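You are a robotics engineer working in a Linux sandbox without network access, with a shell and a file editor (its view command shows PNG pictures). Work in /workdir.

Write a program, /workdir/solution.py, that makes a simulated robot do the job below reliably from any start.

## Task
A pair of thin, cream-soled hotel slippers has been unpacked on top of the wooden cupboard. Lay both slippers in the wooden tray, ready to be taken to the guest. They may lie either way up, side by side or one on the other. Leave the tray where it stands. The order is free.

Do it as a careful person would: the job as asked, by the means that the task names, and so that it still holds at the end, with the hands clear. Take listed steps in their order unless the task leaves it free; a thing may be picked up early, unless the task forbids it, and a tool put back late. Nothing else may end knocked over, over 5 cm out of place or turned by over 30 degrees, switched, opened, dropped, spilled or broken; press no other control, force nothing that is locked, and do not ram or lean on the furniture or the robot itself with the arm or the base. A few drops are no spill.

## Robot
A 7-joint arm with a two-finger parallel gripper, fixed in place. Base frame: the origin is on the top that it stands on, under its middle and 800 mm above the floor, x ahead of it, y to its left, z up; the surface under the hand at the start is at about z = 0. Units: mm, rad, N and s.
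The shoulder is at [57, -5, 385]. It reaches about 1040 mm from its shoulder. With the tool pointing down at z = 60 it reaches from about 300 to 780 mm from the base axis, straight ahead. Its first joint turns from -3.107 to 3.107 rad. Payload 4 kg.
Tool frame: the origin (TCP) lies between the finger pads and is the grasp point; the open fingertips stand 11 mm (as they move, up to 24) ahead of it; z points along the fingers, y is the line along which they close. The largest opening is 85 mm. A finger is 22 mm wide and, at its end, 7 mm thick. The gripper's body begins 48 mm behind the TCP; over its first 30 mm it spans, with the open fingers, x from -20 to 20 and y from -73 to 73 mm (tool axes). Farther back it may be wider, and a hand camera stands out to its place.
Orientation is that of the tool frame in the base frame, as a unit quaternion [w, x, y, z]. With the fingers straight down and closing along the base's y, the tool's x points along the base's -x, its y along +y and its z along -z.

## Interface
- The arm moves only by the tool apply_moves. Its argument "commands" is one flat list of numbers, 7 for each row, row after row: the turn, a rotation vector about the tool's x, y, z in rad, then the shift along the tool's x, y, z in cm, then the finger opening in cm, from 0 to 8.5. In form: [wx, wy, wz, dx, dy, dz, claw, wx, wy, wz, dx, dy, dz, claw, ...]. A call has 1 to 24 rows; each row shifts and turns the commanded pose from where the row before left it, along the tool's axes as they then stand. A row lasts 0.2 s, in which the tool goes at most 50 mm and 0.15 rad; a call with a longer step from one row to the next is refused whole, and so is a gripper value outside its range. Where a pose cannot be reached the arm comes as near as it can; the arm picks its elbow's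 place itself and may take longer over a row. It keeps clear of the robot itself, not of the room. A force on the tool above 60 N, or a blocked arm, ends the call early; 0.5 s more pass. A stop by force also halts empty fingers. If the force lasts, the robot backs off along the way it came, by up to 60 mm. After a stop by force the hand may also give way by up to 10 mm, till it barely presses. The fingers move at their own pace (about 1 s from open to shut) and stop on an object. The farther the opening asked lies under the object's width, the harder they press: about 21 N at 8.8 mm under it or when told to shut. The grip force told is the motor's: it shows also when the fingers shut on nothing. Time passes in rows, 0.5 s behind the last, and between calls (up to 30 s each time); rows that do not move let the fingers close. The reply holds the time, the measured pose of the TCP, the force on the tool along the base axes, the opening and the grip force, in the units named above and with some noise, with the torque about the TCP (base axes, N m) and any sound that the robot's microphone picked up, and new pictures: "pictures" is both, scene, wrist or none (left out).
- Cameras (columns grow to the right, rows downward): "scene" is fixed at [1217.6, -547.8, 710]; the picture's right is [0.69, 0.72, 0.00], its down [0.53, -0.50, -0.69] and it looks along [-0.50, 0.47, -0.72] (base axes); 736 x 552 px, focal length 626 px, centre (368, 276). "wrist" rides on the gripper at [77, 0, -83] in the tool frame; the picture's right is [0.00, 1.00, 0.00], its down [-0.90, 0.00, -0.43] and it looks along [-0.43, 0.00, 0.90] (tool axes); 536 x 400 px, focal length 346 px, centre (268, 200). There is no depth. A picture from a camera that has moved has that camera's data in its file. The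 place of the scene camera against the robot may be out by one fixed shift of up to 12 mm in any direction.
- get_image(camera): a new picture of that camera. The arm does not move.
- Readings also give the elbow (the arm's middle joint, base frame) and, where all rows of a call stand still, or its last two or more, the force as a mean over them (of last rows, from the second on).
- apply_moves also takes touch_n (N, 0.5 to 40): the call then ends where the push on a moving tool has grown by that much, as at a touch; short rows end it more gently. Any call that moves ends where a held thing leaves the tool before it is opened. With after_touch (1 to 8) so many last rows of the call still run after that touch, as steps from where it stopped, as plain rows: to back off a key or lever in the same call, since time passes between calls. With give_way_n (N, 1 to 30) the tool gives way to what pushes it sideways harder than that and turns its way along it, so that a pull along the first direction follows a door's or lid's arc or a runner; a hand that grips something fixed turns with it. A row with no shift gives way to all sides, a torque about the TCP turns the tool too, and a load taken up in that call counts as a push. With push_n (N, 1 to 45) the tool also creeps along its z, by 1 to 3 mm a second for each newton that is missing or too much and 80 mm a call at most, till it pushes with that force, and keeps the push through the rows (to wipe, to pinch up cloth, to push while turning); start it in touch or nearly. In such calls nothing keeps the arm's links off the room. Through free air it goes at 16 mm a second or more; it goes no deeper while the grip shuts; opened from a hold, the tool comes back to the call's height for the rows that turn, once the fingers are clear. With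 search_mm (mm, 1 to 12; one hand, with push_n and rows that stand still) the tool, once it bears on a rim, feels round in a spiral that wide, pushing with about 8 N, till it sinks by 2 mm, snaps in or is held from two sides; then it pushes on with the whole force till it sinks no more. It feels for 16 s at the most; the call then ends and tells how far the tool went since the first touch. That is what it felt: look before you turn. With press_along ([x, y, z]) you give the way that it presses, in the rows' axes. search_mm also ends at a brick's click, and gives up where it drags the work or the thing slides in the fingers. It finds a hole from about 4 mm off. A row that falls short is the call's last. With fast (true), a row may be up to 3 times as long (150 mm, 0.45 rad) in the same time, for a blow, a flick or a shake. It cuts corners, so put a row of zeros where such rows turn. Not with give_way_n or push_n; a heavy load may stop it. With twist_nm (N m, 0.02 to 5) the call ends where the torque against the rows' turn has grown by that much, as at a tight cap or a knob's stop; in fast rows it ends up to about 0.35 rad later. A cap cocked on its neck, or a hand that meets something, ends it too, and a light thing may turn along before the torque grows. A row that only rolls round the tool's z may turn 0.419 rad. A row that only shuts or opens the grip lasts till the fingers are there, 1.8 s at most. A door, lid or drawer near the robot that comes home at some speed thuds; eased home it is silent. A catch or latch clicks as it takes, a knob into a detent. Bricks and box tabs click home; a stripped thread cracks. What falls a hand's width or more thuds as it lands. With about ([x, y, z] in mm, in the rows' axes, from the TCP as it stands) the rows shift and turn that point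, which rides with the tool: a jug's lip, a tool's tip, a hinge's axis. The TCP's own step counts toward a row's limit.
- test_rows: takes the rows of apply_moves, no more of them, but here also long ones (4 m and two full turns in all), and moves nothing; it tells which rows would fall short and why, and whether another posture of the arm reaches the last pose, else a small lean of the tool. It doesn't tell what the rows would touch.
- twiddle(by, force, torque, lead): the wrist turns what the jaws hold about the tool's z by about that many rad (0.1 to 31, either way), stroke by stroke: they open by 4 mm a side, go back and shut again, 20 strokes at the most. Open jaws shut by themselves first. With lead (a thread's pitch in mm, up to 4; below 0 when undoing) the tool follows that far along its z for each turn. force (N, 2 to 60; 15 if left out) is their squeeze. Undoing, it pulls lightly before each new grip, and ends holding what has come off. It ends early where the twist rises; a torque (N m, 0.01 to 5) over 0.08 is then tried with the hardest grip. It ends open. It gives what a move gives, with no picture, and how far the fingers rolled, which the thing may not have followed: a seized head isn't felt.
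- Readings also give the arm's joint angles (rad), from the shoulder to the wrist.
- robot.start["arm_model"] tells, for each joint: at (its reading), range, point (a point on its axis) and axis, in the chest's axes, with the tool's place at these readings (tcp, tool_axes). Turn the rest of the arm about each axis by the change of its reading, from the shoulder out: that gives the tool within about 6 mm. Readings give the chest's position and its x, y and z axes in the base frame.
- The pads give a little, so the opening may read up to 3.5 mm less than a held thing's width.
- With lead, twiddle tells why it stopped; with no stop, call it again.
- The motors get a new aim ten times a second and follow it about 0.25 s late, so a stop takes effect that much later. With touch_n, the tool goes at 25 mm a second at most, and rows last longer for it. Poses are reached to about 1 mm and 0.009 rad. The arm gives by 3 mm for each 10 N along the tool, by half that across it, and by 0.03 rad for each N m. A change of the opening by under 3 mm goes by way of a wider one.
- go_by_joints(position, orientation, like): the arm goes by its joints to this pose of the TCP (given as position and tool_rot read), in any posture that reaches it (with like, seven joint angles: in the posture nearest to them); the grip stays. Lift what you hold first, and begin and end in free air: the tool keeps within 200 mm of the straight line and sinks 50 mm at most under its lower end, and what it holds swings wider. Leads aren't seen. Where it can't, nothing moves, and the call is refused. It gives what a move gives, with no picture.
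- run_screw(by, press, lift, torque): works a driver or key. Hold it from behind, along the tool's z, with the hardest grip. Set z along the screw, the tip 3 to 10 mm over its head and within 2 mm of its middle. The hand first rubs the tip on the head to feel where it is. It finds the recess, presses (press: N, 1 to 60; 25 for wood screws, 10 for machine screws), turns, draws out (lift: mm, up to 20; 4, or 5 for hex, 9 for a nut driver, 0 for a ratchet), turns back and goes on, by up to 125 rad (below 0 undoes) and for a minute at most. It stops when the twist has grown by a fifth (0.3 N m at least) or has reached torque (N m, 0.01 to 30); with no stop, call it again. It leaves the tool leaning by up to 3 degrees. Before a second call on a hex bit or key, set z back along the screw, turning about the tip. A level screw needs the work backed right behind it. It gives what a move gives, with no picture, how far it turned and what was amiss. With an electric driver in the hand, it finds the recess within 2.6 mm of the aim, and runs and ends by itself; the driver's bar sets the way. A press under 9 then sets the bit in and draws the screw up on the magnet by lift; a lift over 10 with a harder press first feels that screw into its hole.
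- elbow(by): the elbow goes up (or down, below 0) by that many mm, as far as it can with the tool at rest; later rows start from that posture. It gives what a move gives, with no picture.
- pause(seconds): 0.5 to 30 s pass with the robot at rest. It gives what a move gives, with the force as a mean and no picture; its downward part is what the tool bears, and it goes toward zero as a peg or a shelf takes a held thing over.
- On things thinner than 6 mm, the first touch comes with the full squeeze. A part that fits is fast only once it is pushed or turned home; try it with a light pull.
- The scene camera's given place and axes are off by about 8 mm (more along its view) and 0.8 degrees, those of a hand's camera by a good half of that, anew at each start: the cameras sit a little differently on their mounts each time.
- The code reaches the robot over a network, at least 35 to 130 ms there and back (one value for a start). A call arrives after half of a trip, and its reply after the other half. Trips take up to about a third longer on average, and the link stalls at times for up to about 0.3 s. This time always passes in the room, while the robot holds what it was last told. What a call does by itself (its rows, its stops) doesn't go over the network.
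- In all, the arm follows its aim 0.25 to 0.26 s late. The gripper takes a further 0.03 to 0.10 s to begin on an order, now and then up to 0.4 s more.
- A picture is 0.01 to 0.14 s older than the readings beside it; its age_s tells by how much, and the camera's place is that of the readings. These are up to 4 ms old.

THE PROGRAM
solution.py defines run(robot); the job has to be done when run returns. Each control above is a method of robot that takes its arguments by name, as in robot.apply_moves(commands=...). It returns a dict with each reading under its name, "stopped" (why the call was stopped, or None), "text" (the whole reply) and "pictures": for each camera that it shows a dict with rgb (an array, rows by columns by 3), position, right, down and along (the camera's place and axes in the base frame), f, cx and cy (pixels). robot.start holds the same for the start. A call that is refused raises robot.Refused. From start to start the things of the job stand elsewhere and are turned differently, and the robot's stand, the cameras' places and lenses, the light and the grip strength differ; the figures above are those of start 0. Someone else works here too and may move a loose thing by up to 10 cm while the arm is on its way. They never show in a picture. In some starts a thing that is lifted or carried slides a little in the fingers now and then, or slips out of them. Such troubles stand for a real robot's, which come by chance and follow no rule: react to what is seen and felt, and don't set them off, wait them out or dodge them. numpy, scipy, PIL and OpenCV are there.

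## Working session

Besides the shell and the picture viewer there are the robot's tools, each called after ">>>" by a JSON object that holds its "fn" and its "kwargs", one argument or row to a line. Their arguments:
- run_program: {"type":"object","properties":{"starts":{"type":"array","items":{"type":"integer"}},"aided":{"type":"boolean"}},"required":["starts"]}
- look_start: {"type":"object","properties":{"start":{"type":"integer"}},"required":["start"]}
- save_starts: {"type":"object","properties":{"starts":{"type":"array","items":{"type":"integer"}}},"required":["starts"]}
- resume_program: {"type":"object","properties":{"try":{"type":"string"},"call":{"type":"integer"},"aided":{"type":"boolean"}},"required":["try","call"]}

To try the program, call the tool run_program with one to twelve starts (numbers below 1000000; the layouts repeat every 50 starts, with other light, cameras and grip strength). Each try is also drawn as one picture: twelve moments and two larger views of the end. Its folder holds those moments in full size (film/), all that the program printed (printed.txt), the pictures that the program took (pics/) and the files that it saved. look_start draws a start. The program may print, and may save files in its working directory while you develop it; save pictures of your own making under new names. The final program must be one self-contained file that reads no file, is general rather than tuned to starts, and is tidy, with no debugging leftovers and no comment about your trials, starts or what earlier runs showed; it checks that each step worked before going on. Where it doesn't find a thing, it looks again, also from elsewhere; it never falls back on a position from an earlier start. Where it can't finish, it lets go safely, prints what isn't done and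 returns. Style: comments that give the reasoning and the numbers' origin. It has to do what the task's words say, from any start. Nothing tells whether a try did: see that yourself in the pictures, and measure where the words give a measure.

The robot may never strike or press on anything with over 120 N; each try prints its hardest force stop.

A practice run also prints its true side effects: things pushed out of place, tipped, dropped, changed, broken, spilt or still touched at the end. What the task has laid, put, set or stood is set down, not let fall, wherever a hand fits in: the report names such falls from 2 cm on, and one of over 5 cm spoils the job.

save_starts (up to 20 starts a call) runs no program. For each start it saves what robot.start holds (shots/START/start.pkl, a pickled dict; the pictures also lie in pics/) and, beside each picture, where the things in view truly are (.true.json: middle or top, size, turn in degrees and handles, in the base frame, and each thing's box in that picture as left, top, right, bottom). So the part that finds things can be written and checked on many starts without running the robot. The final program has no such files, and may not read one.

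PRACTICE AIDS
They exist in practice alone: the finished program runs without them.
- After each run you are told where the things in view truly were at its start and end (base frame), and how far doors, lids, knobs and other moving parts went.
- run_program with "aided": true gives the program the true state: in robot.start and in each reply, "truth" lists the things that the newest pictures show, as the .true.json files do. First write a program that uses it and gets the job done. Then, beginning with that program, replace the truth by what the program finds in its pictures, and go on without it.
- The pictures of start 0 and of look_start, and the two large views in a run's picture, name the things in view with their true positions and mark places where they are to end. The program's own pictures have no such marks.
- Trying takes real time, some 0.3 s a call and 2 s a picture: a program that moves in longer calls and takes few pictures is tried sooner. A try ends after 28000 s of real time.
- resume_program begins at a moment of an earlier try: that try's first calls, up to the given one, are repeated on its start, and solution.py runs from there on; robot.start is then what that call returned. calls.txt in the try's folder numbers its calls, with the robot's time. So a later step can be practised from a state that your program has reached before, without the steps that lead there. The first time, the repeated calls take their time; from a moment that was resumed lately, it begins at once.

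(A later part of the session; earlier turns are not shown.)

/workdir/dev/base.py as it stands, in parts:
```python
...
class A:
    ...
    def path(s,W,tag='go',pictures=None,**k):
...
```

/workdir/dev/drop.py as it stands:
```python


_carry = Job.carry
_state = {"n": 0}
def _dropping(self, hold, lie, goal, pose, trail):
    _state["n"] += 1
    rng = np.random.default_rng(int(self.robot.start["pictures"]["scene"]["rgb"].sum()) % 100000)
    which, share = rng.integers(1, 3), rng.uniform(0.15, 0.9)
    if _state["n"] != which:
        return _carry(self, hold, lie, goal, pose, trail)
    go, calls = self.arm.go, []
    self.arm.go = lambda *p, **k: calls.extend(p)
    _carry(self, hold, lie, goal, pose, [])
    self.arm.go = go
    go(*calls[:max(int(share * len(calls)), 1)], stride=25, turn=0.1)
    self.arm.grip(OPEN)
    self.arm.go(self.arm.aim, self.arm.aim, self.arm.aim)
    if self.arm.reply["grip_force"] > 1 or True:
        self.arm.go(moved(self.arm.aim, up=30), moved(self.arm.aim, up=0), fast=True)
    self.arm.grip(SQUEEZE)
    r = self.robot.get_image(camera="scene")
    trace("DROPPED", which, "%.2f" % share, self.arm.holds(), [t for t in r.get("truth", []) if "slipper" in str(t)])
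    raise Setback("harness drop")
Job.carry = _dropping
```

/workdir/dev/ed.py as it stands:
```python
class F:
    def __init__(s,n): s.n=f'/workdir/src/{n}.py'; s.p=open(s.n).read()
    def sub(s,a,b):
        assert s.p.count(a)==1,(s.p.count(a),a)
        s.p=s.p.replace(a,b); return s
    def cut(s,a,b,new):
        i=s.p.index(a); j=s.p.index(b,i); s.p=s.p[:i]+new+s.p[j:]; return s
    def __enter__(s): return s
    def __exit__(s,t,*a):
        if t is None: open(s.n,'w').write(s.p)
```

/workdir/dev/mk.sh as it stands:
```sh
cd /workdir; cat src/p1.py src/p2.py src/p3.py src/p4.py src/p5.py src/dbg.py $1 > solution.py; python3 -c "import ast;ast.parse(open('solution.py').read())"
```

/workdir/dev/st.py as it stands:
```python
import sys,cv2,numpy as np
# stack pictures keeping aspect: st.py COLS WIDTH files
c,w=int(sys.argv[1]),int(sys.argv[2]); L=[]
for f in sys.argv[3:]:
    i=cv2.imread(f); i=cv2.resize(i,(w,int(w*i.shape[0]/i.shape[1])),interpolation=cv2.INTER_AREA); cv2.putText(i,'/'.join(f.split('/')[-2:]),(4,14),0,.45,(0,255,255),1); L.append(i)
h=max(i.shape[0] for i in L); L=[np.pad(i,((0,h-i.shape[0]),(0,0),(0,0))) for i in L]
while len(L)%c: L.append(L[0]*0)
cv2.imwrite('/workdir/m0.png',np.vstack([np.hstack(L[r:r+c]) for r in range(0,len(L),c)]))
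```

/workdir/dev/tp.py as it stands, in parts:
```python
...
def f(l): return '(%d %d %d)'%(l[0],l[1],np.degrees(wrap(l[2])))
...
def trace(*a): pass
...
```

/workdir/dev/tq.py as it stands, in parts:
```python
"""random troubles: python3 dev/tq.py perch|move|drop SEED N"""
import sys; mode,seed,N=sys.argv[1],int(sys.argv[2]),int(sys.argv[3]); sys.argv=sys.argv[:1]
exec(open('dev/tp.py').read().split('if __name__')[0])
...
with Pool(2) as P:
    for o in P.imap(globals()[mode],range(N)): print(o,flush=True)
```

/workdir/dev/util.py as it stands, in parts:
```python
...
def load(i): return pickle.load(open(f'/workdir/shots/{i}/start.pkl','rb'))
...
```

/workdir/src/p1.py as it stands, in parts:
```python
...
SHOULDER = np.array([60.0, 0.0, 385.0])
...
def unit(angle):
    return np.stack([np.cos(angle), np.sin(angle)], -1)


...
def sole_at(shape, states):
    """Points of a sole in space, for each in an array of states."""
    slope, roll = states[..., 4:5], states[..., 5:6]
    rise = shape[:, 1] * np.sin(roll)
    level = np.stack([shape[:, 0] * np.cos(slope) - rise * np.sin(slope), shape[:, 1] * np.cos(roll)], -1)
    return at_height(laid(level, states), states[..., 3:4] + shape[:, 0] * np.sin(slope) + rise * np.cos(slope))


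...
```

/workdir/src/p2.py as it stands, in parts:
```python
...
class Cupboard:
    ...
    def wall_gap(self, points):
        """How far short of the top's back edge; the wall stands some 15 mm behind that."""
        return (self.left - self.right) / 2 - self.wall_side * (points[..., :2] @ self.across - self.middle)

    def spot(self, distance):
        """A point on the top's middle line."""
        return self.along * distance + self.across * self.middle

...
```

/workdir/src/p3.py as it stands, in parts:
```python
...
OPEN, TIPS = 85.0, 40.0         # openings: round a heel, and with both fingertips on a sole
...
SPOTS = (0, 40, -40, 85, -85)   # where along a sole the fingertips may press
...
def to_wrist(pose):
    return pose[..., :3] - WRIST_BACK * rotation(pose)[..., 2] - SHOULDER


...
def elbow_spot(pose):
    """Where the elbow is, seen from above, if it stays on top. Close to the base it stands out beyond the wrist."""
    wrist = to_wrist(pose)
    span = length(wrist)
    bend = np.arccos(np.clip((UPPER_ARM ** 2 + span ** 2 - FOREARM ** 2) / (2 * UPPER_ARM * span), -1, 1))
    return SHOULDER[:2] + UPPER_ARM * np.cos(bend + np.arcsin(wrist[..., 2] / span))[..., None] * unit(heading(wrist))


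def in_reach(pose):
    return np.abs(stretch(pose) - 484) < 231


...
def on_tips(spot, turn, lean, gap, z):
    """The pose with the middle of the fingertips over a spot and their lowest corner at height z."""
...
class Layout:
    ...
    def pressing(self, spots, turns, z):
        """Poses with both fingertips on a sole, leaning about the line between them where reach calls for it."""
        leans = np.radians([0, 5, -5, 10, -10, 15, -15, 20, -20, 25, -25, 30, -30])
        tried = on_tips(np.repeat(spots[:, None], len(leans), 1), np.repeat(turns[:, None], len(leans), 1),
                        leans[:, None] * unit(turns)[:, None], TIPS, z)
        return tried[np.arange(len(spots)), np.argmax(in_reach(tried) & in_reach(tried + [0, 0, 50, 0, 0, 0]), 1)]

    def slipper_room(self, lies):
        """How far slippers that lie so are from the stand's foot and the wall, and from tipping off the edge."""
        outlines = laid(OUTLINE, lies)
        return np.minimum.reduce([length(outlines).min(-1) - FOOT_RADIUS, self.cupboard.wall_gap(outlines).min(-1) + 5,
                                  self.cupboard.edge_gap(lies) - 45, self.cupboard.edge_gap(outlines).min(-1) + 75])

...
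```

```bash
cd /workdir && cat > /tmp/e7.py <<'EOF'
import sys; sys.path.insert(0,'dev')
from ed import F
with F('p3') as f:
    f.sub("SPOTS = (0, 40, -40, 85, -85)   # where along a sole the fingertips may press\n", "")
    f.sub("STROKE = 22.0 ", "# Where on a sole the fingertips may press, from its middle toward the toe and to the left.\nSPOTS = np.array([(0, 0), (40, 0), (-40, 0), (85, 0), (-85, 0), (40, 34), (40, -34)])\nSTROKE = 22.0 ")
    f.sub('''        for along, turn in itertools.product(spots, turns):
            way = sole_at(np.array([[along, 0]]), states)[:, 0]
''', '''        for spot, turn in itertools.product(spots, turns):
            # Near the sole's edge there is room for both tips only one behind the other.
            if spot[1] and abs(np.cos(turn)) > 0.5:
                continue
            way = sole_at(spot[None], states)[:, 0]
''')
    f.sub("found.append((0.1 * abs(along) + 60", "found.append((np.abs(spot) @ [0.1, 0.3] + 60")
    f.sub("        spots = [along for along in SPOTS if along * state[4] < 5]\n", "        spots = SPOTS[SPOTS @ state[4:] < 5]\n")
    f.cut('    def pressing(', '    def slipper_room(', '''    def pressing(self, spots, turns, z):
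        """Poses with both fingertips on a sole, leaning about the line between them as reach and wall call for."""
        leans = np.radians([0, 5, -5, 10, -10, 15, -15, 20, -20, 25, -25, 30, -30])
        tried = on_tips(np.repeat(spots[:, None], len(leans), 1), np.repeat(turns[:, None], len(leans), 1),
                        leans[:, None] * unit(turns)[:, None], TIPS, z)
        usable = in_reach(tried) & in_reach(tried + [0, 0, 50, 0, 0, 0])
        usable &= (self.cupboard.wall_gap(elbow_spot(tried)) > 76) & (self.cupboard.wall_gap(to_wrist(tried)) > 80)
        return tried[np.arange(len(spots)), np.argmax(usable, 1)]

''')
    f.sub("self.cupboard.wall_gap(to_wrist(tried))", "self.cupboard.wall_gap(SHOULDER + to_wrist(tried))")
EOF
python3 /tmp/e7.py; export OMP_NUM_THREADS=1 OPENBLAS_NUM_THREADS=1
sed -i 's/for o in P.imap(globals()\[mode\],range(N))/for o in P.imap(globals()[mode],KS or range(N))/; s/N=sys.argv\[1\],int(sys.argv\[2\]),int(sys.argv\[3\]); /N=sys.argv[1],int(sys.argv[2]),int(sys.argv[3]); KS=list(map(int,sys.argv[4:])); /' dev/tq.py
python3 dev/tq.py move 1 0 4 9 13 71 77 86 | cut -c1-250; python3 dev/tq.py drop 1 0 4 25 66 71 86 90 93 | cut -c1-250
(python3 dev/tp.py 1 $(seq 0 24) > /tmp/a.txt & python3 dev/tp.py 1 $(seq 25 49) > /tmp/b.txt; wait); cat /tmp/a.txt /tmp/b.txt > /tmp/tp1n.txt; grep -cE "STUCK|LOOP" /tmp/tp1n.txt; diff <(sed -E 's/ [0-9]+s$//' tp1.txt) <(sed -E 's/ [0-9]+s$//' /tmp/tp1n.txt) | grep '^>' | cut -c1-200; sed -E 's/.* ([0-9]+)s$/\1/' /tmp/tp1n.txt | sort -n | tail -3
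```

```text
BAD 4 L36 w1 pull1 x1; pull0 x3; pull0 x3; pull0 x2; slide (182 -99 19)>(247 -73 95); pick 0/H tip0; STUCK tray (564 -45 176)(301 162 -172)u-19
BAD 9 L36 w1 pull0 x3; pull1 x1; pull0 x3; pull0 x1; slide (190 -116 14)>(251 -91 88); pick 0/H tip0; STUCK tray (564 -45 176)(366 182 -172)u-19
ok 13 L7 w1 pick -28/T tip0; slide (237 165 -152)>(219 147 -164); pick 0/H tip0; 
BAD 71 L36 w1 pull1 x1; pull0 x3; pull0 x3; pull0 x1; pull0 x1; slide (180 -115 11)>(245 -87 86); pick 0/H tip0; STUCK tray (564 -45 176)(317 166 -173)u-19
BAD 77 L36 w1 pull1 x1; pull0 x3; pull0 x3; slide (214 -103 26)>(244 -72 98); pick 0/H tip0; STUCK tray (564 -45 176)(320 172 -171)u-29
BAD 86 L36 w1 pull1 x1; pull0 x3; pull0 x3; pull0 x1; pull0 x1; slide (193 -111 9)>(251 -80 82); pick 0/H tip0; STUCK tray (564 -45 176)(319 175 -174)u-22
BAD 4 L36 (239 -27 -139) pull0 x1; STUCK tray (564 -45 176)(217 -25 -140)u-17
BAD 25 L36 (285 78 -85) pull0 x1; pull1 x1; pull1 x3; pull1 x3; pull1 x1; STUCK tray (564 -45 176)(266 87 -86)u-25 (232 20 -135)u-13
BAD 66 L47 (248 103 -114) STUCK tray (553 53 136)(248 102 -113)u-8
BAD 71 L36 (312 158 176) pull0 x1; STUCK tray (564 -45 176)(304 172 -177)u-28
BAD 86 L36 (263 7 116) pull0 x1; slide (235 -8 123)>(206 -102 109); pick 0/H tip0; pull0 x3; pull0 x3; pull0 x2; STUCK tray (564 -45 176)(231 -12 -130)u-20
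ok 90 L14 (260 123 69) slide (260 123 69)>(289 -29 115); pick 0/H tip0; pull0 x1; pull0 x1; pick 0/H tip0; 
ok 93 L43 (336 13 -172) slide (336 13 -172)>(367 -103 -154); pick -14/H tip0; pick -14/H tip0; 
0
> 36 pull0 x3; pull0 x3; slide (206 -113 11)>(232 -88 103); pick 0/H tip0; pull0 x3; pull0 x3; pull0 x2; pick 0/H tip0; 
11
14
18
```

```bash
cd /workdir && sh dev/mk.sh dev/drop.py && cat > dev/sum.sh <<'EOF'
# usage: sh dev/sum.sh RUNPREFIX
for d in /workdir/runs/$1_*; do f=$d/trace.txt; printf "%s" "$(basename $d)"; grep -E "^pick_and|^slide|^pull|perched|toe |gap |SETBACK|ELBOW|SOUND|still held|out of reach" $f | awk '/perched/{printf " ~"} /^pick_and/{printf " P"} /^slide/{printf " S"} /^pull/{printf " U"} /  gap /{printf "(%d)",$3} /  toe /{printf " %s",$2} /SETBACK/{printf " [%s]",substr($0,9,44)} /ELBOW/{printf " E%s",$2} /SOUND/{printf " SOUND"} /still held/{printf " HELD"} /out of reach/{printf " OOR"}'; echo; done
EOF
```

```text
(no output)
```

>>> {"fn": "run_program", "kwargs": {
  "starts": [202,207,209,217,225,228,235,242,245],
  "aided": true
}}

```text
start 202: the program ran to its end; ended at 182 s after 98 calls; force stops 0; side effects: none; picture: runs/026_start202/film.png
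truly, at the start (base frame, mm): grey-edged slipper middle [312.0, -28.0, 6.0]; tea tray top [686.0, 28.0, 9.0], turned -4.0 degrees; grey-edged slipper middle [308.0, 119.0, 6.0]; wooden tray middle [686.0, 28.0, 31.0], turned -4.0 degrees
truly, at the end (base frame, mm): grey-edged slipper middle [730.0, 22.0, 22.0]; tea tray top [686.0, 28.0, 9.0], turned -4.0 degrees; grey-edged slipper middle [640.0, 46.0, 15.0]; wooden tray middle [686.0, 28.0, 31.0], turned -4.0 degrees
truly, parts that move: top amenity cupboard drawer slides from 0 (shut) to 308 (open) mm: 0 at the start, 0 to 0 on the way, 0 at the end; middle amenity cupboard drawer slides from 0 (shut) to 308 (open) mm: 0 at the start, 0 to 0 on the way, 0 at the end; left amenity cupboard door turns from 0 (shut) to 108 (open) degrees: 0 at the start, 0 to 0 on the way, 0 at the end
Trying again: harness drop.
Both slippers lie in the tray.

start 207: the program ran to its end; ended at 182 s after 98 calls; force stops 0; side effects: none; picture: runs/026_start207/film.png
truly, at the start (base frame, mm): grey-edged slipper middle [310.0, -27.0, 6.0]; tea tray top [630.0, 87.0, 9.0], turned -162.0 degrees; grey-edged slipper middle [221.0, 93.0, 6.0]; wooden tray middle [630.0, 87.0, 31.0], turned -162.0 degrees
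truly, at the end (base frame, mm): grey-edged slipper middle [684.0, 116.0, 23.0]; tea tray top [642.0, 94.0, 9.0], turned -162.0 degrees; grey-edged slipper middle [598.0, 107.0, 15.0]; wooden tray middle [642.0, 94.0, 31.0], turned -162.0 degrees
truly, parts that move: top amenity cupboard drawer slides from 0 (shut) to 308 (open) mm: 0 at the start, 0 to 0 on the way, 0 at the end; left amenity cupboard door turns from 0 (shut) to 108 (open) degrees: 0 at the start, 0 to 0 on the way, 0 at the end
Trying again: harness drop.
Both slippers lie in the tray.

start 209: the program ran to its end; ended at 405 s after 220 calls; force stops 0; side effects: none; picture: runs/026_start209/film.png
truly, at the start (base frame, mm): grey-edged slipper middle [362.0, -28.0, 6.0]; tea tray top [643.0, 39.0, 9.0], turned -93.0 degrees; grey-edged slipper middle [355.0, 119.0, 6.0]; wooden tray middle [643.0, 39.0, 31.0], turned -93.0 degrees
truly, at the end (base frame, mm): grey-edged slipper middle [627.0, 66.0, 15.0]; tea tray top [643.0, 39.0, 9.0], turned -93.0 degrees; grey-edged slipper middle [676.0, 30.0, 19.0]; wooden tray middle [643.0, 39.0, 31.0], turned -93.0 degrees
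truly, parts that move: top amenity cupboard drawer slides from 0 (shut) to 308 (open) mm: 0 at the start, 0 to 0 on the way, 0 at the end; left amenity cupboard door turns from 0 (shut) to 108 (open) degrees: 0 at the start, 0 to 0 on the way, 0 at the end; middle amenity cupboard drawer slides from 0 (shut) to 308 (open) mm: 0 at the start, 0 to 0 on the way, 0 at the end
Trying again: harness drop.
Trying again: the slipper is not where it was.
Trying again: stopped in row 4: the held thing left the tool; the commanded pose is now the measured one.
Trying again: stopped in row 4: the held thing left the tool; the commanded pose is now the measured one.
Both slippers lie in the tray.

start 217: the program ran to its end; ended at 547 s after 272 calls; force stops 0; side effects: none; picture: runs/026_start217/film.png
truly, at the start (base frame, mm): grey-edged slipper middle [312.0, -78.0, 6.0]; tea tray top [776.0, -29.0, 9.0], turned 97.0 degrees; grey-edged slipper middle [308.0, 69.0, 6.0]; wooden tray middle [776.0, -29.0, 31.0], turned 97.0 degrees
truly, at the end (base frame, mm): grey-edged slipper middle [763.0, 8.0, 15.0]; tea tray top [776.0, -29.0, 9.0], turned 97.0 degrees; grey-edged slipper middle [585.0, 21.0, 27.0]
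truly, parts that move: top amenity cupboard drawer slides from 0 (shut) to 308 (open) mm: 0 at the start, 0 to 0 on the way, 0 at the end; middle amenity cupboard drawer slides from 0 (shut) to 308 (open) mm: 0 at the start, 0 to 0 on the way, 0 at the end; left amenity cupboard door turns from 0 (shut) to 108 (open) degrees: 0 at the start, 0 to 0 on the way, 0 at the end
Trying again: harness drop.
Trying again: stopped in row 4: the held thing left the tool; the commanded pose is now the measured one.
Trying again: stopped in row 4: the held thing left the tool; the commanded pose is now the measured one.
Trying again: stopped in row 4: the held thing left the tool; the commanded pose is now the measured one.
Trying again: stopped in row 4: the held thing left the tool; the commanded pose is now the measured one.
Trying again: stopped in row 4: the held thing left the tool; the commanded pose is now the measured one.
Trying again: the fingertips did not find the sole.
Trying again: the fingertips did not find the sole.
Trying again: the fingertips did not find the sole.
Trying again: the fingertips did not find the sole.
Trying again: the fingertips did not find the sole.
Trying again: the fingertips did not find the sole.
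Not done: 1 slipper(s) not yet in the tray.

start 225: the program ran to its end; ended at 117 s after 65 calls; force stops 0; side effects: none; picture: runs/026_start225/film.png
truly, at the start (base frame, mm): grey-edged slipper middle [359.0, -27.0, 6.0]; tea tray top [727.0, 38.0, 9.0], turned 162.0 degrees; grey-edged slipper middle [358.0, 119.0, 6.0]
truly, at the end (base frame, mm): grey-edged slipper middle [674.0, 24.0, 21.0]; tea tray top [738.0, 39.0, 9.0], turned 163.0 degrees; grey-edged slipper middle [688.0, 50.0, 15.0]
truly, parts that move: top amenity cupboard drawer slides from 0 (shut) to 308 (open) mm: 0 at the start, 0 to 0 on the way, 0 at the end; middle amenity cupboard drawer slides from 0 (shut) to 308 (open) mm: 0 at the start, 0 to 0 on the way, 0 at the end; left amenity cupboard door turns from 0 (shut) to 108 (open) degrees: 0 at the start, 0 to 0 on the way, 0 at the end
Trying again: harness drop.
Both slippers lie in the tray.

start 228: the program ran to its end; ended at 172 s after 88 calls; force stops 0; side effects: none; picture: runs/026_start228/film.png
truly, at the start (base frame, mm): grey-edged slipper middle [312.0, -28.0, 6.0]; tea tray top [776.0, 56.0, 9.0], turned 86.0 degrees; grey-edged slipper middle [308.0, 119.0, 6.0]
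truly, at the end (base frame, mm): grey-edged slipper middle [771.0, 9.0, 24.0]; tea tray top [776.0, 56.0, 9.0], turned 86.0 degrees; grey-edged slipper middle [749.0, 58.0, 15.0]
truly, parts that move: top amenity cupboard drawer slides from 0 (shut) to 308 (open) mm: 0 at the start, 0 to 0 on the way, 0 at the end; middle amenity cupboard drawer slides from 0 (shut) to 308 (open) mm: 0 at the start, 0 to 0 on the way, 0 at the end; left amenity cupboard door turns from 0 (shut) to 108 (open) degrees: 0 at the start, 0 to 0 on the way, 0 at the end
Trying again: harness drop.
Both slippers lie in the tray.

start 235: the program ran to its end; ended at 238 s after 127 calls; force stops 0; side effects: none; picture: runs/026_start235/film.png
truly, at the start (base frame, mm): grey-edged slipper middle [312.0, -28.0, 6.0]; tea tray top [727.0, 44.0, 9.0], turned 162.0 degrees; grey-edged slipper middle [308.0, 119.0, 6.0]
truly, at the end (base frame, mm): grey-edged slipper middle [761.0, 60.0, 23.0]; tea tray top [727.0, 44.0, 9.0], turned 162.0 degrees; grey-edged slipper middle [680.0, 52.0, 15.0]; wooden tray middle [727.0, 44.0, 31.0], turned 162.0 degrees
truly, parts that move: top amenity cupboard drawer slides from 0 (shut) to 308 (open) mm: 0 at the start, 0 to 0 on the way, 0 at the end; left amenity cupboard door turns from 0 (shut) to 108 (open) degrees: 0 at the start, 0 to 0 on the way, 0 at the end
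Trying again: harness drop.
Trying again: the slipper has swung down between the fingers.
Both slippers lie in the tray.

start 242: the program ran to its end; ended at 190 s after 97 calls; force stops 0; side effects: none; picture: runs/026_start242/film.png
truly, at the start (base frame, mm): grey-edged slipper middle [362.0, -28.0, 6.0]; tea tray top [730.0, 142.0, 9.0], turned 1.0 degrees; grey-edged slipper middle [358.0, 119.0, 6.0]; wooden tray middle [730.0, 142.0, 31.0], turned 1.0 degrees
truly, at the end (base frame, mm): grey-edged slipper middle [769.0, 172.0, 19.0]; tea tray top [730.0, 142.0, 9.0], turned 1.0 degrees; grey-edged slipper middle [683.0, 125.0, 15.0]; wooden tray middle [730.0, 142.0, 31.0], turned 1.0 degrees
truly, parts that move: top amenity cupboard drawer slides from 0 (shut) to 308 (open) mm: 0 at the start, 0 to 0 on the way, 0 at the end
Trying again: harness drop.
Both slippers lie in the tray.

start 245: the program ran to its end; ended at 226 s after 123 calls; force stops 0; side effects: none; picture: runs/026_start245/film.png
truly, at the start (base frame, mm): grey-edged slipper middle [312.0, -28.0, 6.0]; tea tray top [661.0, 126.0, 9.0], turned -170.0 degrees; grey-edged slipper middle [294.0, 119.0, 6.0]; wooden tray middle [661.0, 126.0, 31.0], turned -170.0 degrees
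truly, at the end (base frame, mm): grey-edged slipper middle [671.0, 89.0, 15.0]; tea tray top [661.0, 126.0, 9.0], turned -170.0 degrees; grey-edged slipper middle [624.0, 148.0, 18.0]; wooden tray middle [661.0, 126.0, 31.0], turned -170.0 degrees
truly, parts that move: top amenity cupboard drawer slides from 0 (shut) to 308 (open) mm: 0 at the start, 0 to 0 on the way, 0 at the end; left amenity cupboard door turns from 0 (shut) to 108 (open) degrees: 0 at the start, 0 to 0 on the way, 0 at the end; middle amenity cupboard drawer slides from 0 (shut) to 308 (open) mm: 0 at the start, 0 to 0 on the way, 0 at the end
Trying again: harness drop.
Both slippers lie in the tray.
```

```bash
cd /workdir && sh dev/sum.sh 026; for s in 209 217; do echo == $s; sed -n '/DROPPED/,$p' runs/026_start$s/trace.txt | grep -vE "DROPPED|stop:" | sed -E 's/q \[[^]]*\]//; s/stopped in row/row/; s/: the held.*/ left/' | cut -c1-130 | head -36; done
```

```text
026_start202 P(25) 241 198 P(24) 197 [harness drop] ~ P(25) 162 170
026_start207 P(26) 234 196 P(31) 190 [harness drop] ~ P(25) 230 231
026_start209 P(26) 220 [harness drop] ~ P(24) 237 228 P(30) 297 235 HELD HELD HELD HELD P [the slipper is not where it was] P(28) [stopped in row 4: the held thing left the to] P(28) [stopped in row 4: the held thing left the to] U P(28) 135 126
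026_start217 P(27) 250 [harness drop] ~ P(14) [stopped in row 4: the held thing left the to] ~ P(27) [stopped in row 4: the held thing left the to] ~ P(12) [stopped in row 4: the held thing left the to] ~ P(12) [stopped in row 4: the held thing left the to] ~ P(8) [stopped in row 4: the held thing left the to] P(27) 199 169 U [the fingertips did not find the sole] U [the fingertips did not find the sole] U [the fingertips did not find the sole] U [the fingertips did not find the sole] U [the fingertips did not find the sole] U [the fingertips did not find the sole]
026_start225 P(41) 282 282 P(36) 209 [harness drop]
026_start228 P(25) 233 [harness drop] ~ S P(24) 189 164
026_start235 P(24) 291 292 P(24) 200 [harness drop] ~ P(20) 102 [the slipper has swung down between the finge] ~ P(21) 197 197
026_start242 P(28) 259 [harness drop] ~ P(24) 292 266 P(29) 183 219
026_start245 P(34) 190 199 U P(30) 292 [harness drop] ~ P(31) 287 236
== 209
SETBACK harness drop
t 69  tray (643 42 87) out (365 121 -177) in perched [532.5  34.1  67.6  50.4  -6.   16.6]
pick_and_lay [532.5  34.1  67.6  50.4  -6.   16.6] [492.  -58.6  53.9  66.7 -17.6   0.9]
   close [-1.5 -1.2] z 47 sole 26/26
   down [-1.9 -0.1 -5.8] [0.3, 0.8, 0.4] False
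   gap 74.3 24.6 [1.4, -0.8, 1.7]
      h 73.2 26.3
      h 73.2 25.3
   toe 237 slope 16 behind 93
      h 72.5 25.6
   tray change [ 0.3 -1.7 -0.2]
   toe 228 slope 14 behind 93
      h 72.8 26.1
      h 72.8 25.3
   laid [ 0.4 -0.5  7.2] False [0.6, 0.4, -0.5] 72.8
   open 85.0 0.0
t 131  tray (643 43 87) out (365 121 -177) in (638 31 70)
pick_and_lay [365.1 120.7 183. ] [463.1 125.9  13.2   3.   15.    0.8]
   close [ 2.2 -0.4] z 8 sole 48/48
   down [ 2.1 -0.8 -0. ] [0.6, 0.7, 0.8] True
   gap 75.7 30.4 [-1.5, -0.8, 10.8]
      h 73.3 26.0
      h 73.3 25.3
   toe 297 slope 30 behind 111
      h 73.3 25.4
      h 73.3 25.3
   tray change [ 1.2 -2.2 -0.4]
   toe 235 slope 14 behind 111
      h 73.3 25.1
      h 74.1 26.0
   laid [-1.6  0.3  9.4] True [0.8, -1.1, 1.4] 74.1
   open 85.0 0.4
   still held 74.8 26.1
   open 85.3 0.2
   still held 74.7 25.8
   open 85.2 0.3
== 217
SETBACK harness drop
t 69  tray (776 -27 97) out (302 -78 8) in perched [613.2 -21.2  94.2  40.7   2.  -34.7]
pick_and_lay [613.2 -21.2  94.2  40.7   2.  -34.7] [ 619.7 -122.    38.4  -86.4   34.4    4.3]
   close [-4. -5.] z 36 sole 76/76
   down [ 0.3  0.8 -1. ] [-0.1, 0.9, 0.8] True
   gap 70.1 14.7 [-1.6, -0.2, 8.3]
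      h 65.3 0.1
SETBACK row 4 left
t 124  tray (776 -28 97) out (302 -78 7) in perched [606.8  -6.6  94.1  39.1   2.  -32.4]
pick_and_lay [606.8  -6.6  94.1  39.1   2.  -32.4] [ 613.2 -107.4   36.8   93.5   32.2    4.1]
   close [-4.2 -1. ] z 35 sole 28/28
   down [ 0.1  0.7 -0.9] [0.1, 0.8, 0.7] True
   gap 76.8 27.7 [-3.3, 0.7, 3.5]
      h 64.5 0.1
SETBACK row 4 left
t 173  tray (776 -27 97) out (302 -78 7) in perched [602.3  -3.9  94.3  37.9   2.  -30.9]
pick_and_lay [602.3  -3.9  94.3  37.9   2.  -30.9] [ 609.1 -104.7   35.6   93.7   30.7    4.1]
   close [-4.9  1.8] z 36 sole 30/30
   down [ 0.4 -0.5 -1. ] [0.3, -0.5, 0.6] True
   gap 67.3 12.9 [-1.1, 0.8, 14.4]
      h 64.9 0.1
SETBACK row 4 left
t 222  tray (776 -27 97) out (302 -78 7) in perched [599.5  -3.3  94.9  37.2   1.4 -29.8]
pick_and_lay [599.5  -3.3  94.9  37.2   1.4 -29.8] [ 607.3 -104.    36.   -85.5   29.6    3.8]
   close [-3.  -5.5] z 31 sole 74/74
   down [ 0.6  2.2 -1. ] [0.4, 0.9, 0.4] True
   gap 71.4 12.9 [-1.8, -0.2, 11.6]
      h 65.0 0.2
SETBACK row 4 left
t 276  tray (776 -27 97) out (302 -78 8) in perched [597.7   0.8  96.   37.3   0.6 -28.9]
pick_and_lay [597.7   0.8  96.   37.3   0.6 -28.9] [607.5 -99.7  37.6 -84.2  28.7   3.5]
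   close [-4.2 -5.5] z 30 sole 81/81
   down [-0.2  0.3 -1.5] [0.6, 0.2, 0.8] True
   gap 68.4 8.7 [0.0, 1.3, 11.6]
      h 65.1 0.0
SETBACK row 4 left
```

```bash
cd /workdir && sed -n '/still held/,$p' runs/026_start209/trace.txt | grep -vE "DROPPED|stop:" | sed -E 's/q \[[^]]*\]//; s/stopped in row/row/; s/: the held.*/ left/' | cut -c1-130 | sed -n 6,26p; python3 - <<'EOF'
import json,glob
L=[(f,json.load(open(f))['position']) for f in sorted(glob.glob('/workdir/runs/026_start209/pics/*_wrist.json')) if 'true' not in f]
low=[f[:-5]+'.png' for f,p in L if p[2]<160 and p[0]>560]
i=[f[:-5]+'.png' for f,p in L].index(low[-1])
open('/tmp/l.txt','w').write(' '.join([low[0],low[-1]]+[f[:-5]+'.png' for f,p in L[i+1:i+3]]))
EOF
python3 dev/st.py 4 380 $(cat /tmp/l.txt)
```

```text
   open 85.3 0.6
   still held 74.8 27.1
t 219  tray (643 43 87) out (167 38 99) (354 51 57) in (624 58 56) (633 54 -52)
pick_and_lay [354.4  51.   57.1] [301.1 -31.4  13.2  57.1  -8.1 -12.6]
   close [ 28.2 -40.2] z 18 sole 17/25
SETBACK the slipper is not where it was
t 239  tray (642 42 87) out (375 -17 46) in (625 59 57)
pick_and_lay [375.5 -17.1  45.7] [305.9 -88.3  12.3  45.7  -5.6  -5.7]
   close [9. 3.] z 7 sole 11/12
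   down [0.5 0.1 4.5] [0.0, -0.3, 2.6] True
   gap 76.1 28.8 [-3.5, -2.4, 23.3]
      h 64.5 0.0
SETBACK row 4 left
t 272  tray (642 42 86) out (382 2 46) in (625 59 57)
pick_and_lay [381.9   2.3  46.1] [312.9 -69.3  12.3  46.1  -5.5  -5.8]
   close [8.1 1.9] z 1 sole 17/17
   down [ 0.2 -1.1  3.6] [0.3, -0.4, -0.2] True
   gap 77.0 28.6 [-0.2, -1.2, 14.5]
      h 64.9 0.0
SETBACK row 4 left
t 305  tray (642 42 86) out (400 21 47) in (625 60 57)Traceback (most recent call last):
  File "<stdin>", line 4, in <module>
IndexError: list index out of range
cat: /tmp/l.txt: No such file or directory
Traceback (most recent call last):
  File "/workdir/dev/st.py", line 6, in <module>
    h=max(i.shape[0] for i in L); L=[np.pad(i,((0,h-i.shape[0]),(0,0),(0,0))) for i in L]
ValueError: max() iterable argument is empty
```

View /workdir/m0.png

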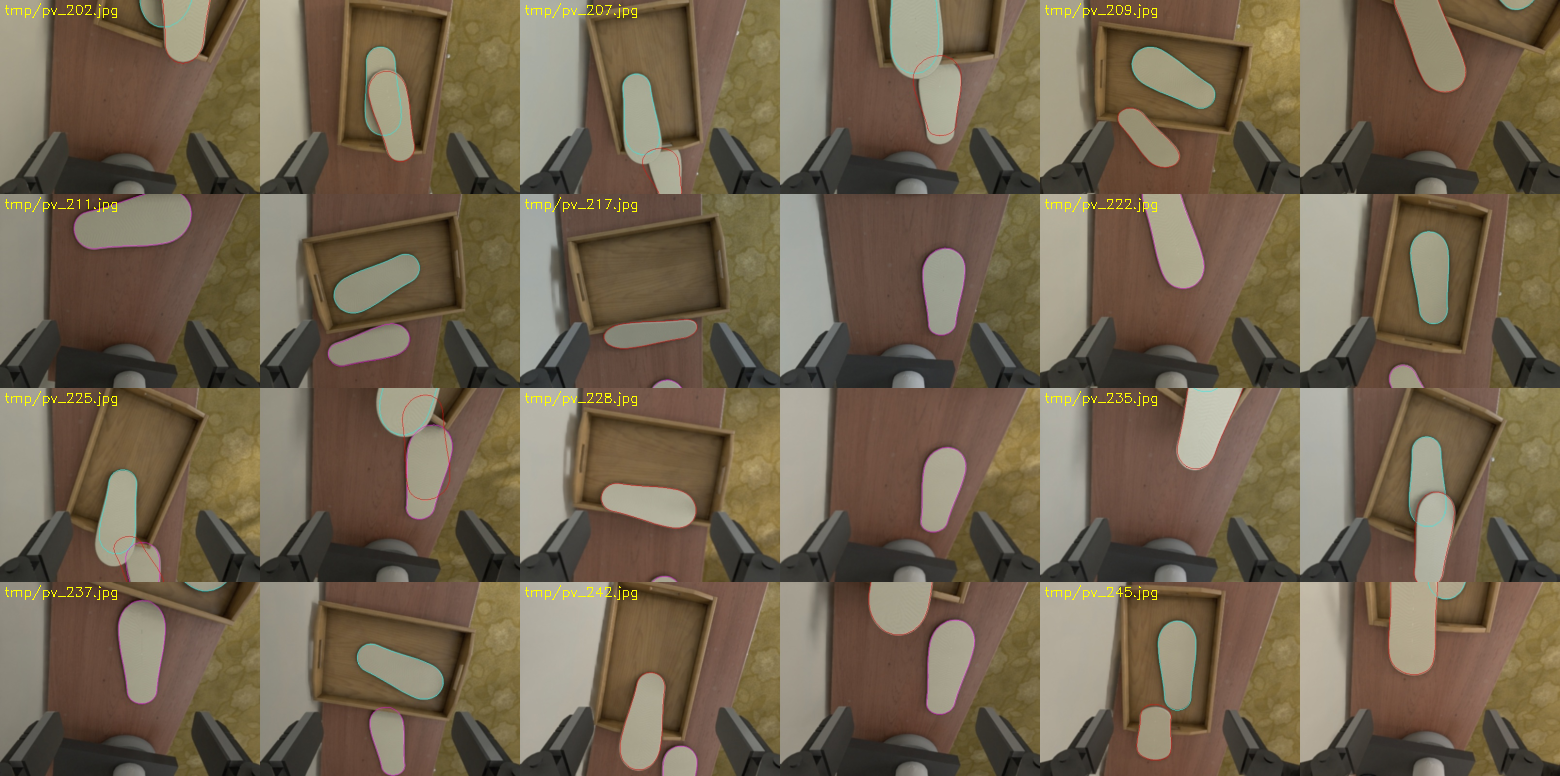

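```bash
cd /workdir && ls && wc -l src/*.py && cat src/p1.py
```

```text
dev
m0.png
m1.png
pics
runs
shots
solution.py
src
start0
tp0.txt
tp1.txt
   29 src/dbg.py
  173 src/p1.py
  337 src/p2.py
  414 src/p3.py
   96 src/p4.py
  396 src/p5.py
 1445 total
"""Lay two hotel slippers in the wooden tray, and leave the tray where it stands.

The program looks, does one thing and looks again, until no slipper is left outside the tray:
  * A slipper is picked up across its heel, the only part that fits between the fingers.
  * One whose heel the hand can't get at is first slid round under two fingertips.
  * One that the tray stands on is first inched out, since a plain pull drags the tray along.

Units are mm, rad and N in the base frame. A thing's "lie" is (x, y, heading); a slipper heads
toward its toe. A hand "pose" is (x, y, z, heading of the camera's side, lean x, lean y), where
the lean is the level direction that the fingers point to, times their angle from straight down.
"""
import functools
import itertools

import cv2
import numpy as np
from scipy import ndimage
from scipy.spatial.transform import Rotation

# Slipper, measured in pictures from above: the sole's width against the distance from the toe.
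SOLE_FROM_TOE = np.array([0, 2, 5, 15, 25, 35, 45, 60, 85, 115, 154, 194, 217, 234, 244, 254, 264, 272, 276, 277])
SOLE_WIDTH = np.array([0, 29, 45, 73.5, 90, 101, 108, 113, 113, 109, 98, 88.7, 85.3, 84, 81.6, 74.7, 61, 41, 20, 0])
HALF_LENGTH = 138.5
THICKNESS = 10.5

# Tray, measured likewise: half sizes, and the heights of its floor, sides and handles.
TRAY_OUT = np.array([210.0, 140.0])
TRAY_IN = np.array([194.0, 124.0])
FLOOR, RIM, HANDLE = 9.0, 45.0, 62.0

# The robot's stand: a round foot, and over it a plate under which a slipper fits.
FOOT_RADIUS = 110.0
PLATE_LOW, PLATE_HIGH = np.array([-115.0, -127.0, 68.0]), np.array([117.0, 224.0, 102.0])
COLUMN_RADIUS = 48.0

# The arm, from its model: the shoulder, and the lengths on to the elbow, the wrist and the TCP.
SHOULDER = np.array([60.0, 0.0, 385.0])
UPPER_ARM, FOREARM, WRIST_BACK = 421.0, 314.0, 309.5


# ---------------------------------------------------------------- plane geometry

def first(items):
    return items[0]


def wrap(angle):
    return (angle + np.pi) % (2 * np.pi) - np.pi


def unit(angle):
    return np.stack([np.cos(angle), np.sin(angle)], -1)


def heading(vector):
    return np.arctan2(vector[..., 1], vector[..., 0])


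def length(vector):
    return np.sqrt(np.einsum("...i,...i", vector, vector))


def turned(points, angle):
    c, s = np.cos(angle), np.sin(angle)
    return np.stack([c * points[..., 0] - s * points[..., 1], s * points[..., 0] + c * points[..., 1]], -1)


def laid(shape, lie):
    """A shape's points, shape (n, 2), for each lie in an array of lies."""
    return turned(shape, lie[..., None, 2]) + lie[..., None, :2]


def seen_from(lie, points):
    return turned(points[..., :2] - lie[:2], -lie[2])


def at_height(points, z):
    return np.concatenate([points, np.broadcast_to(z, points.shape[:-1])[..., None]], -1)


def grid(*axes):
    return np.array(list(itertools.product(*axes)), float)


def spaced(corners, step):
    """Points about `step` apart round a closed polygon."""
    ring = np.vstack([corners, corners[:1]])
    along = np.r_[0, np.cumsum(length(np.diff(ring, axis=0)))]
    stations = np.linspace(0, along[-1], int(along[-1] / step), endpoint=False)
    return np.stack([np.interp(stations, along, column) for column in ring.T], -1)


def box_gap(points, half):
    """Distance from a box about the origin, below zero inside it."""
    over = np.abs(points) - half
    return length(np.maximum(over, 0)) + np.minimum(functools.reduce(np.maximum, np.moveaxis(over, -1, 0)), 0)


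def tray_gap(tray, points, half=TRAY_OUT):
    return box_gap(seen_from(tray, points), half)


def rim_gap(tray, points):
    """Distance from the tray's walls, seen from above."""
    return np.abs(tray_gap(tray, points, (TRAY_OUT + TRAY_IN) / 2)) - (TRAY_OUT - TRAY_IN)[0] / 2


def rim_height(tray, points):
    """The height of the wall near these points. The end walls rise from the corners to a level handle, 110 mm wide."""
    local = np.abs(seen_from(tray, points))
    return np.where(local[..., 0] > TRAY_IN[0] - 15, np.interp(local[..., 1], [55, 128], [HANDLE, RIM]), RIM)


def plate_gap(points):
    """Distance from the stand's plate, in the plane or in space as the points are given."""
    n = points.shape[-1]
    return box_gap(points - (PLATE_LOW + PLATE_HIGH)[:n] / 2, (PLATE_HIGH - PLATE_LOW)[:n] / 2)


HALF_SOLE = np.c_[HALF_LENGTH - SOLE_FROM_TOE, SOLE_WIDTH / 2]
SOLE = np.vstack([HALF_SOLE, HALF_SOLE[-2:0:-1] * [1, -1]])
OUTLINE = spaced(SOLE, 14)
SOLE_GAPS = np.array([[-cv2.pointPolygonTest(np.float32(SOLE), (x, y), True) for y in range(0, 151, 3)]
                      for x in range(-240, 241, 3)])
CORNERS = np.array([[1, 1], [-1, 1], [-1, -1], [1, -1]])
TRAY_BODY = np.array([[x * TRAY_OUT[0], y * across, z] for x, y in CORNERS
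                      for across, z in ((TRAY_OUT[1], 0), (TRAY_OUT[1], RIM), (55, HANDLE))])


def sole_gap(lie, points):
    """Distance from a slipper's outline, below zero on the sole."""
    local = seen_from(lie, points)
    return ndimage.map_coordinates(SOLE_GAPS, [(local[..., 0] + 240) / 3, np.abs(local[..., 1]) / 3],
                                   order=1, mode="nearest")


def state_of(lie, ground=0.0):
    """A slipper's state is its lie, the height of its upper face, and how that rises to the toe and to the left."""
    return lie if len(lie) == 6 else np.r_[lie, ground + THICKNESS, 0, 0]


def sole_at(shape, states):
    """Points of a sole in space, for each in an array of states."""
    slope, roll = states[..., 4:5], states[..., 5:6]
    rise = shape[:, 1] * np.sin(roll)
    level = np.stack([shape[:, 0] * np.cos(slope) - rise * np.sin(slope), shape[:, 1] * np.cos(roll)], -1)
    return at_height(laid(level, states), states[..., 3:4] + shape[:, 0] * np.sin(slope) + rise * np.cos(slope))


def sole_axes(state):
    """Unit vectors toward the toe, to the left and out of the upper face."""
    middle, *ends = sole_at(np.array([[0, 0], [1, 0], [0, 1]]), state)
    forward, left = ends - middle
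    return forward, left, np.cross(forward, left)


def ground_height(tray, points, flat):
    """The height of the cupboard, the tray, or the slippers that lie flat on either."""
    level = FLOOR * (tray_gap(tray, points) < 0) + THICKNESS * sum(sole_gap(lie, points) < 0 for lie in flat)
    return np.where(rim_gap(tray, points) < 0, rim_height(tray, points), level)


def at_rest(tray, lies, flat):
    """The states in which a slipper rests at these lies: tilted so that its weight, 11 mm toward the toe, is lowest."""
    edge, states = spaced(SOLE, 6), np.c_[lies, np.zeros((len(lies), 3))]
    for step in (0.2, 0.07, 0.025, 0.01):
        ground = ground_height(tray, sole_at(edge, states), flat)
        tilts = states[:, None, 4:] + step * grid(range(-3, 4), range(-3, 4))
        heights = (ground[:, None] - np.sin(tilts) @ edge.T).max(-1) + THICKNESS
        best = np.arange(len(lies)), np.argmin(heights + 11 * np.sin(tilts[..., 0]), 1)
        states[:, 3:] = np.c_[heights[best], tilts[best]]
    return states
```

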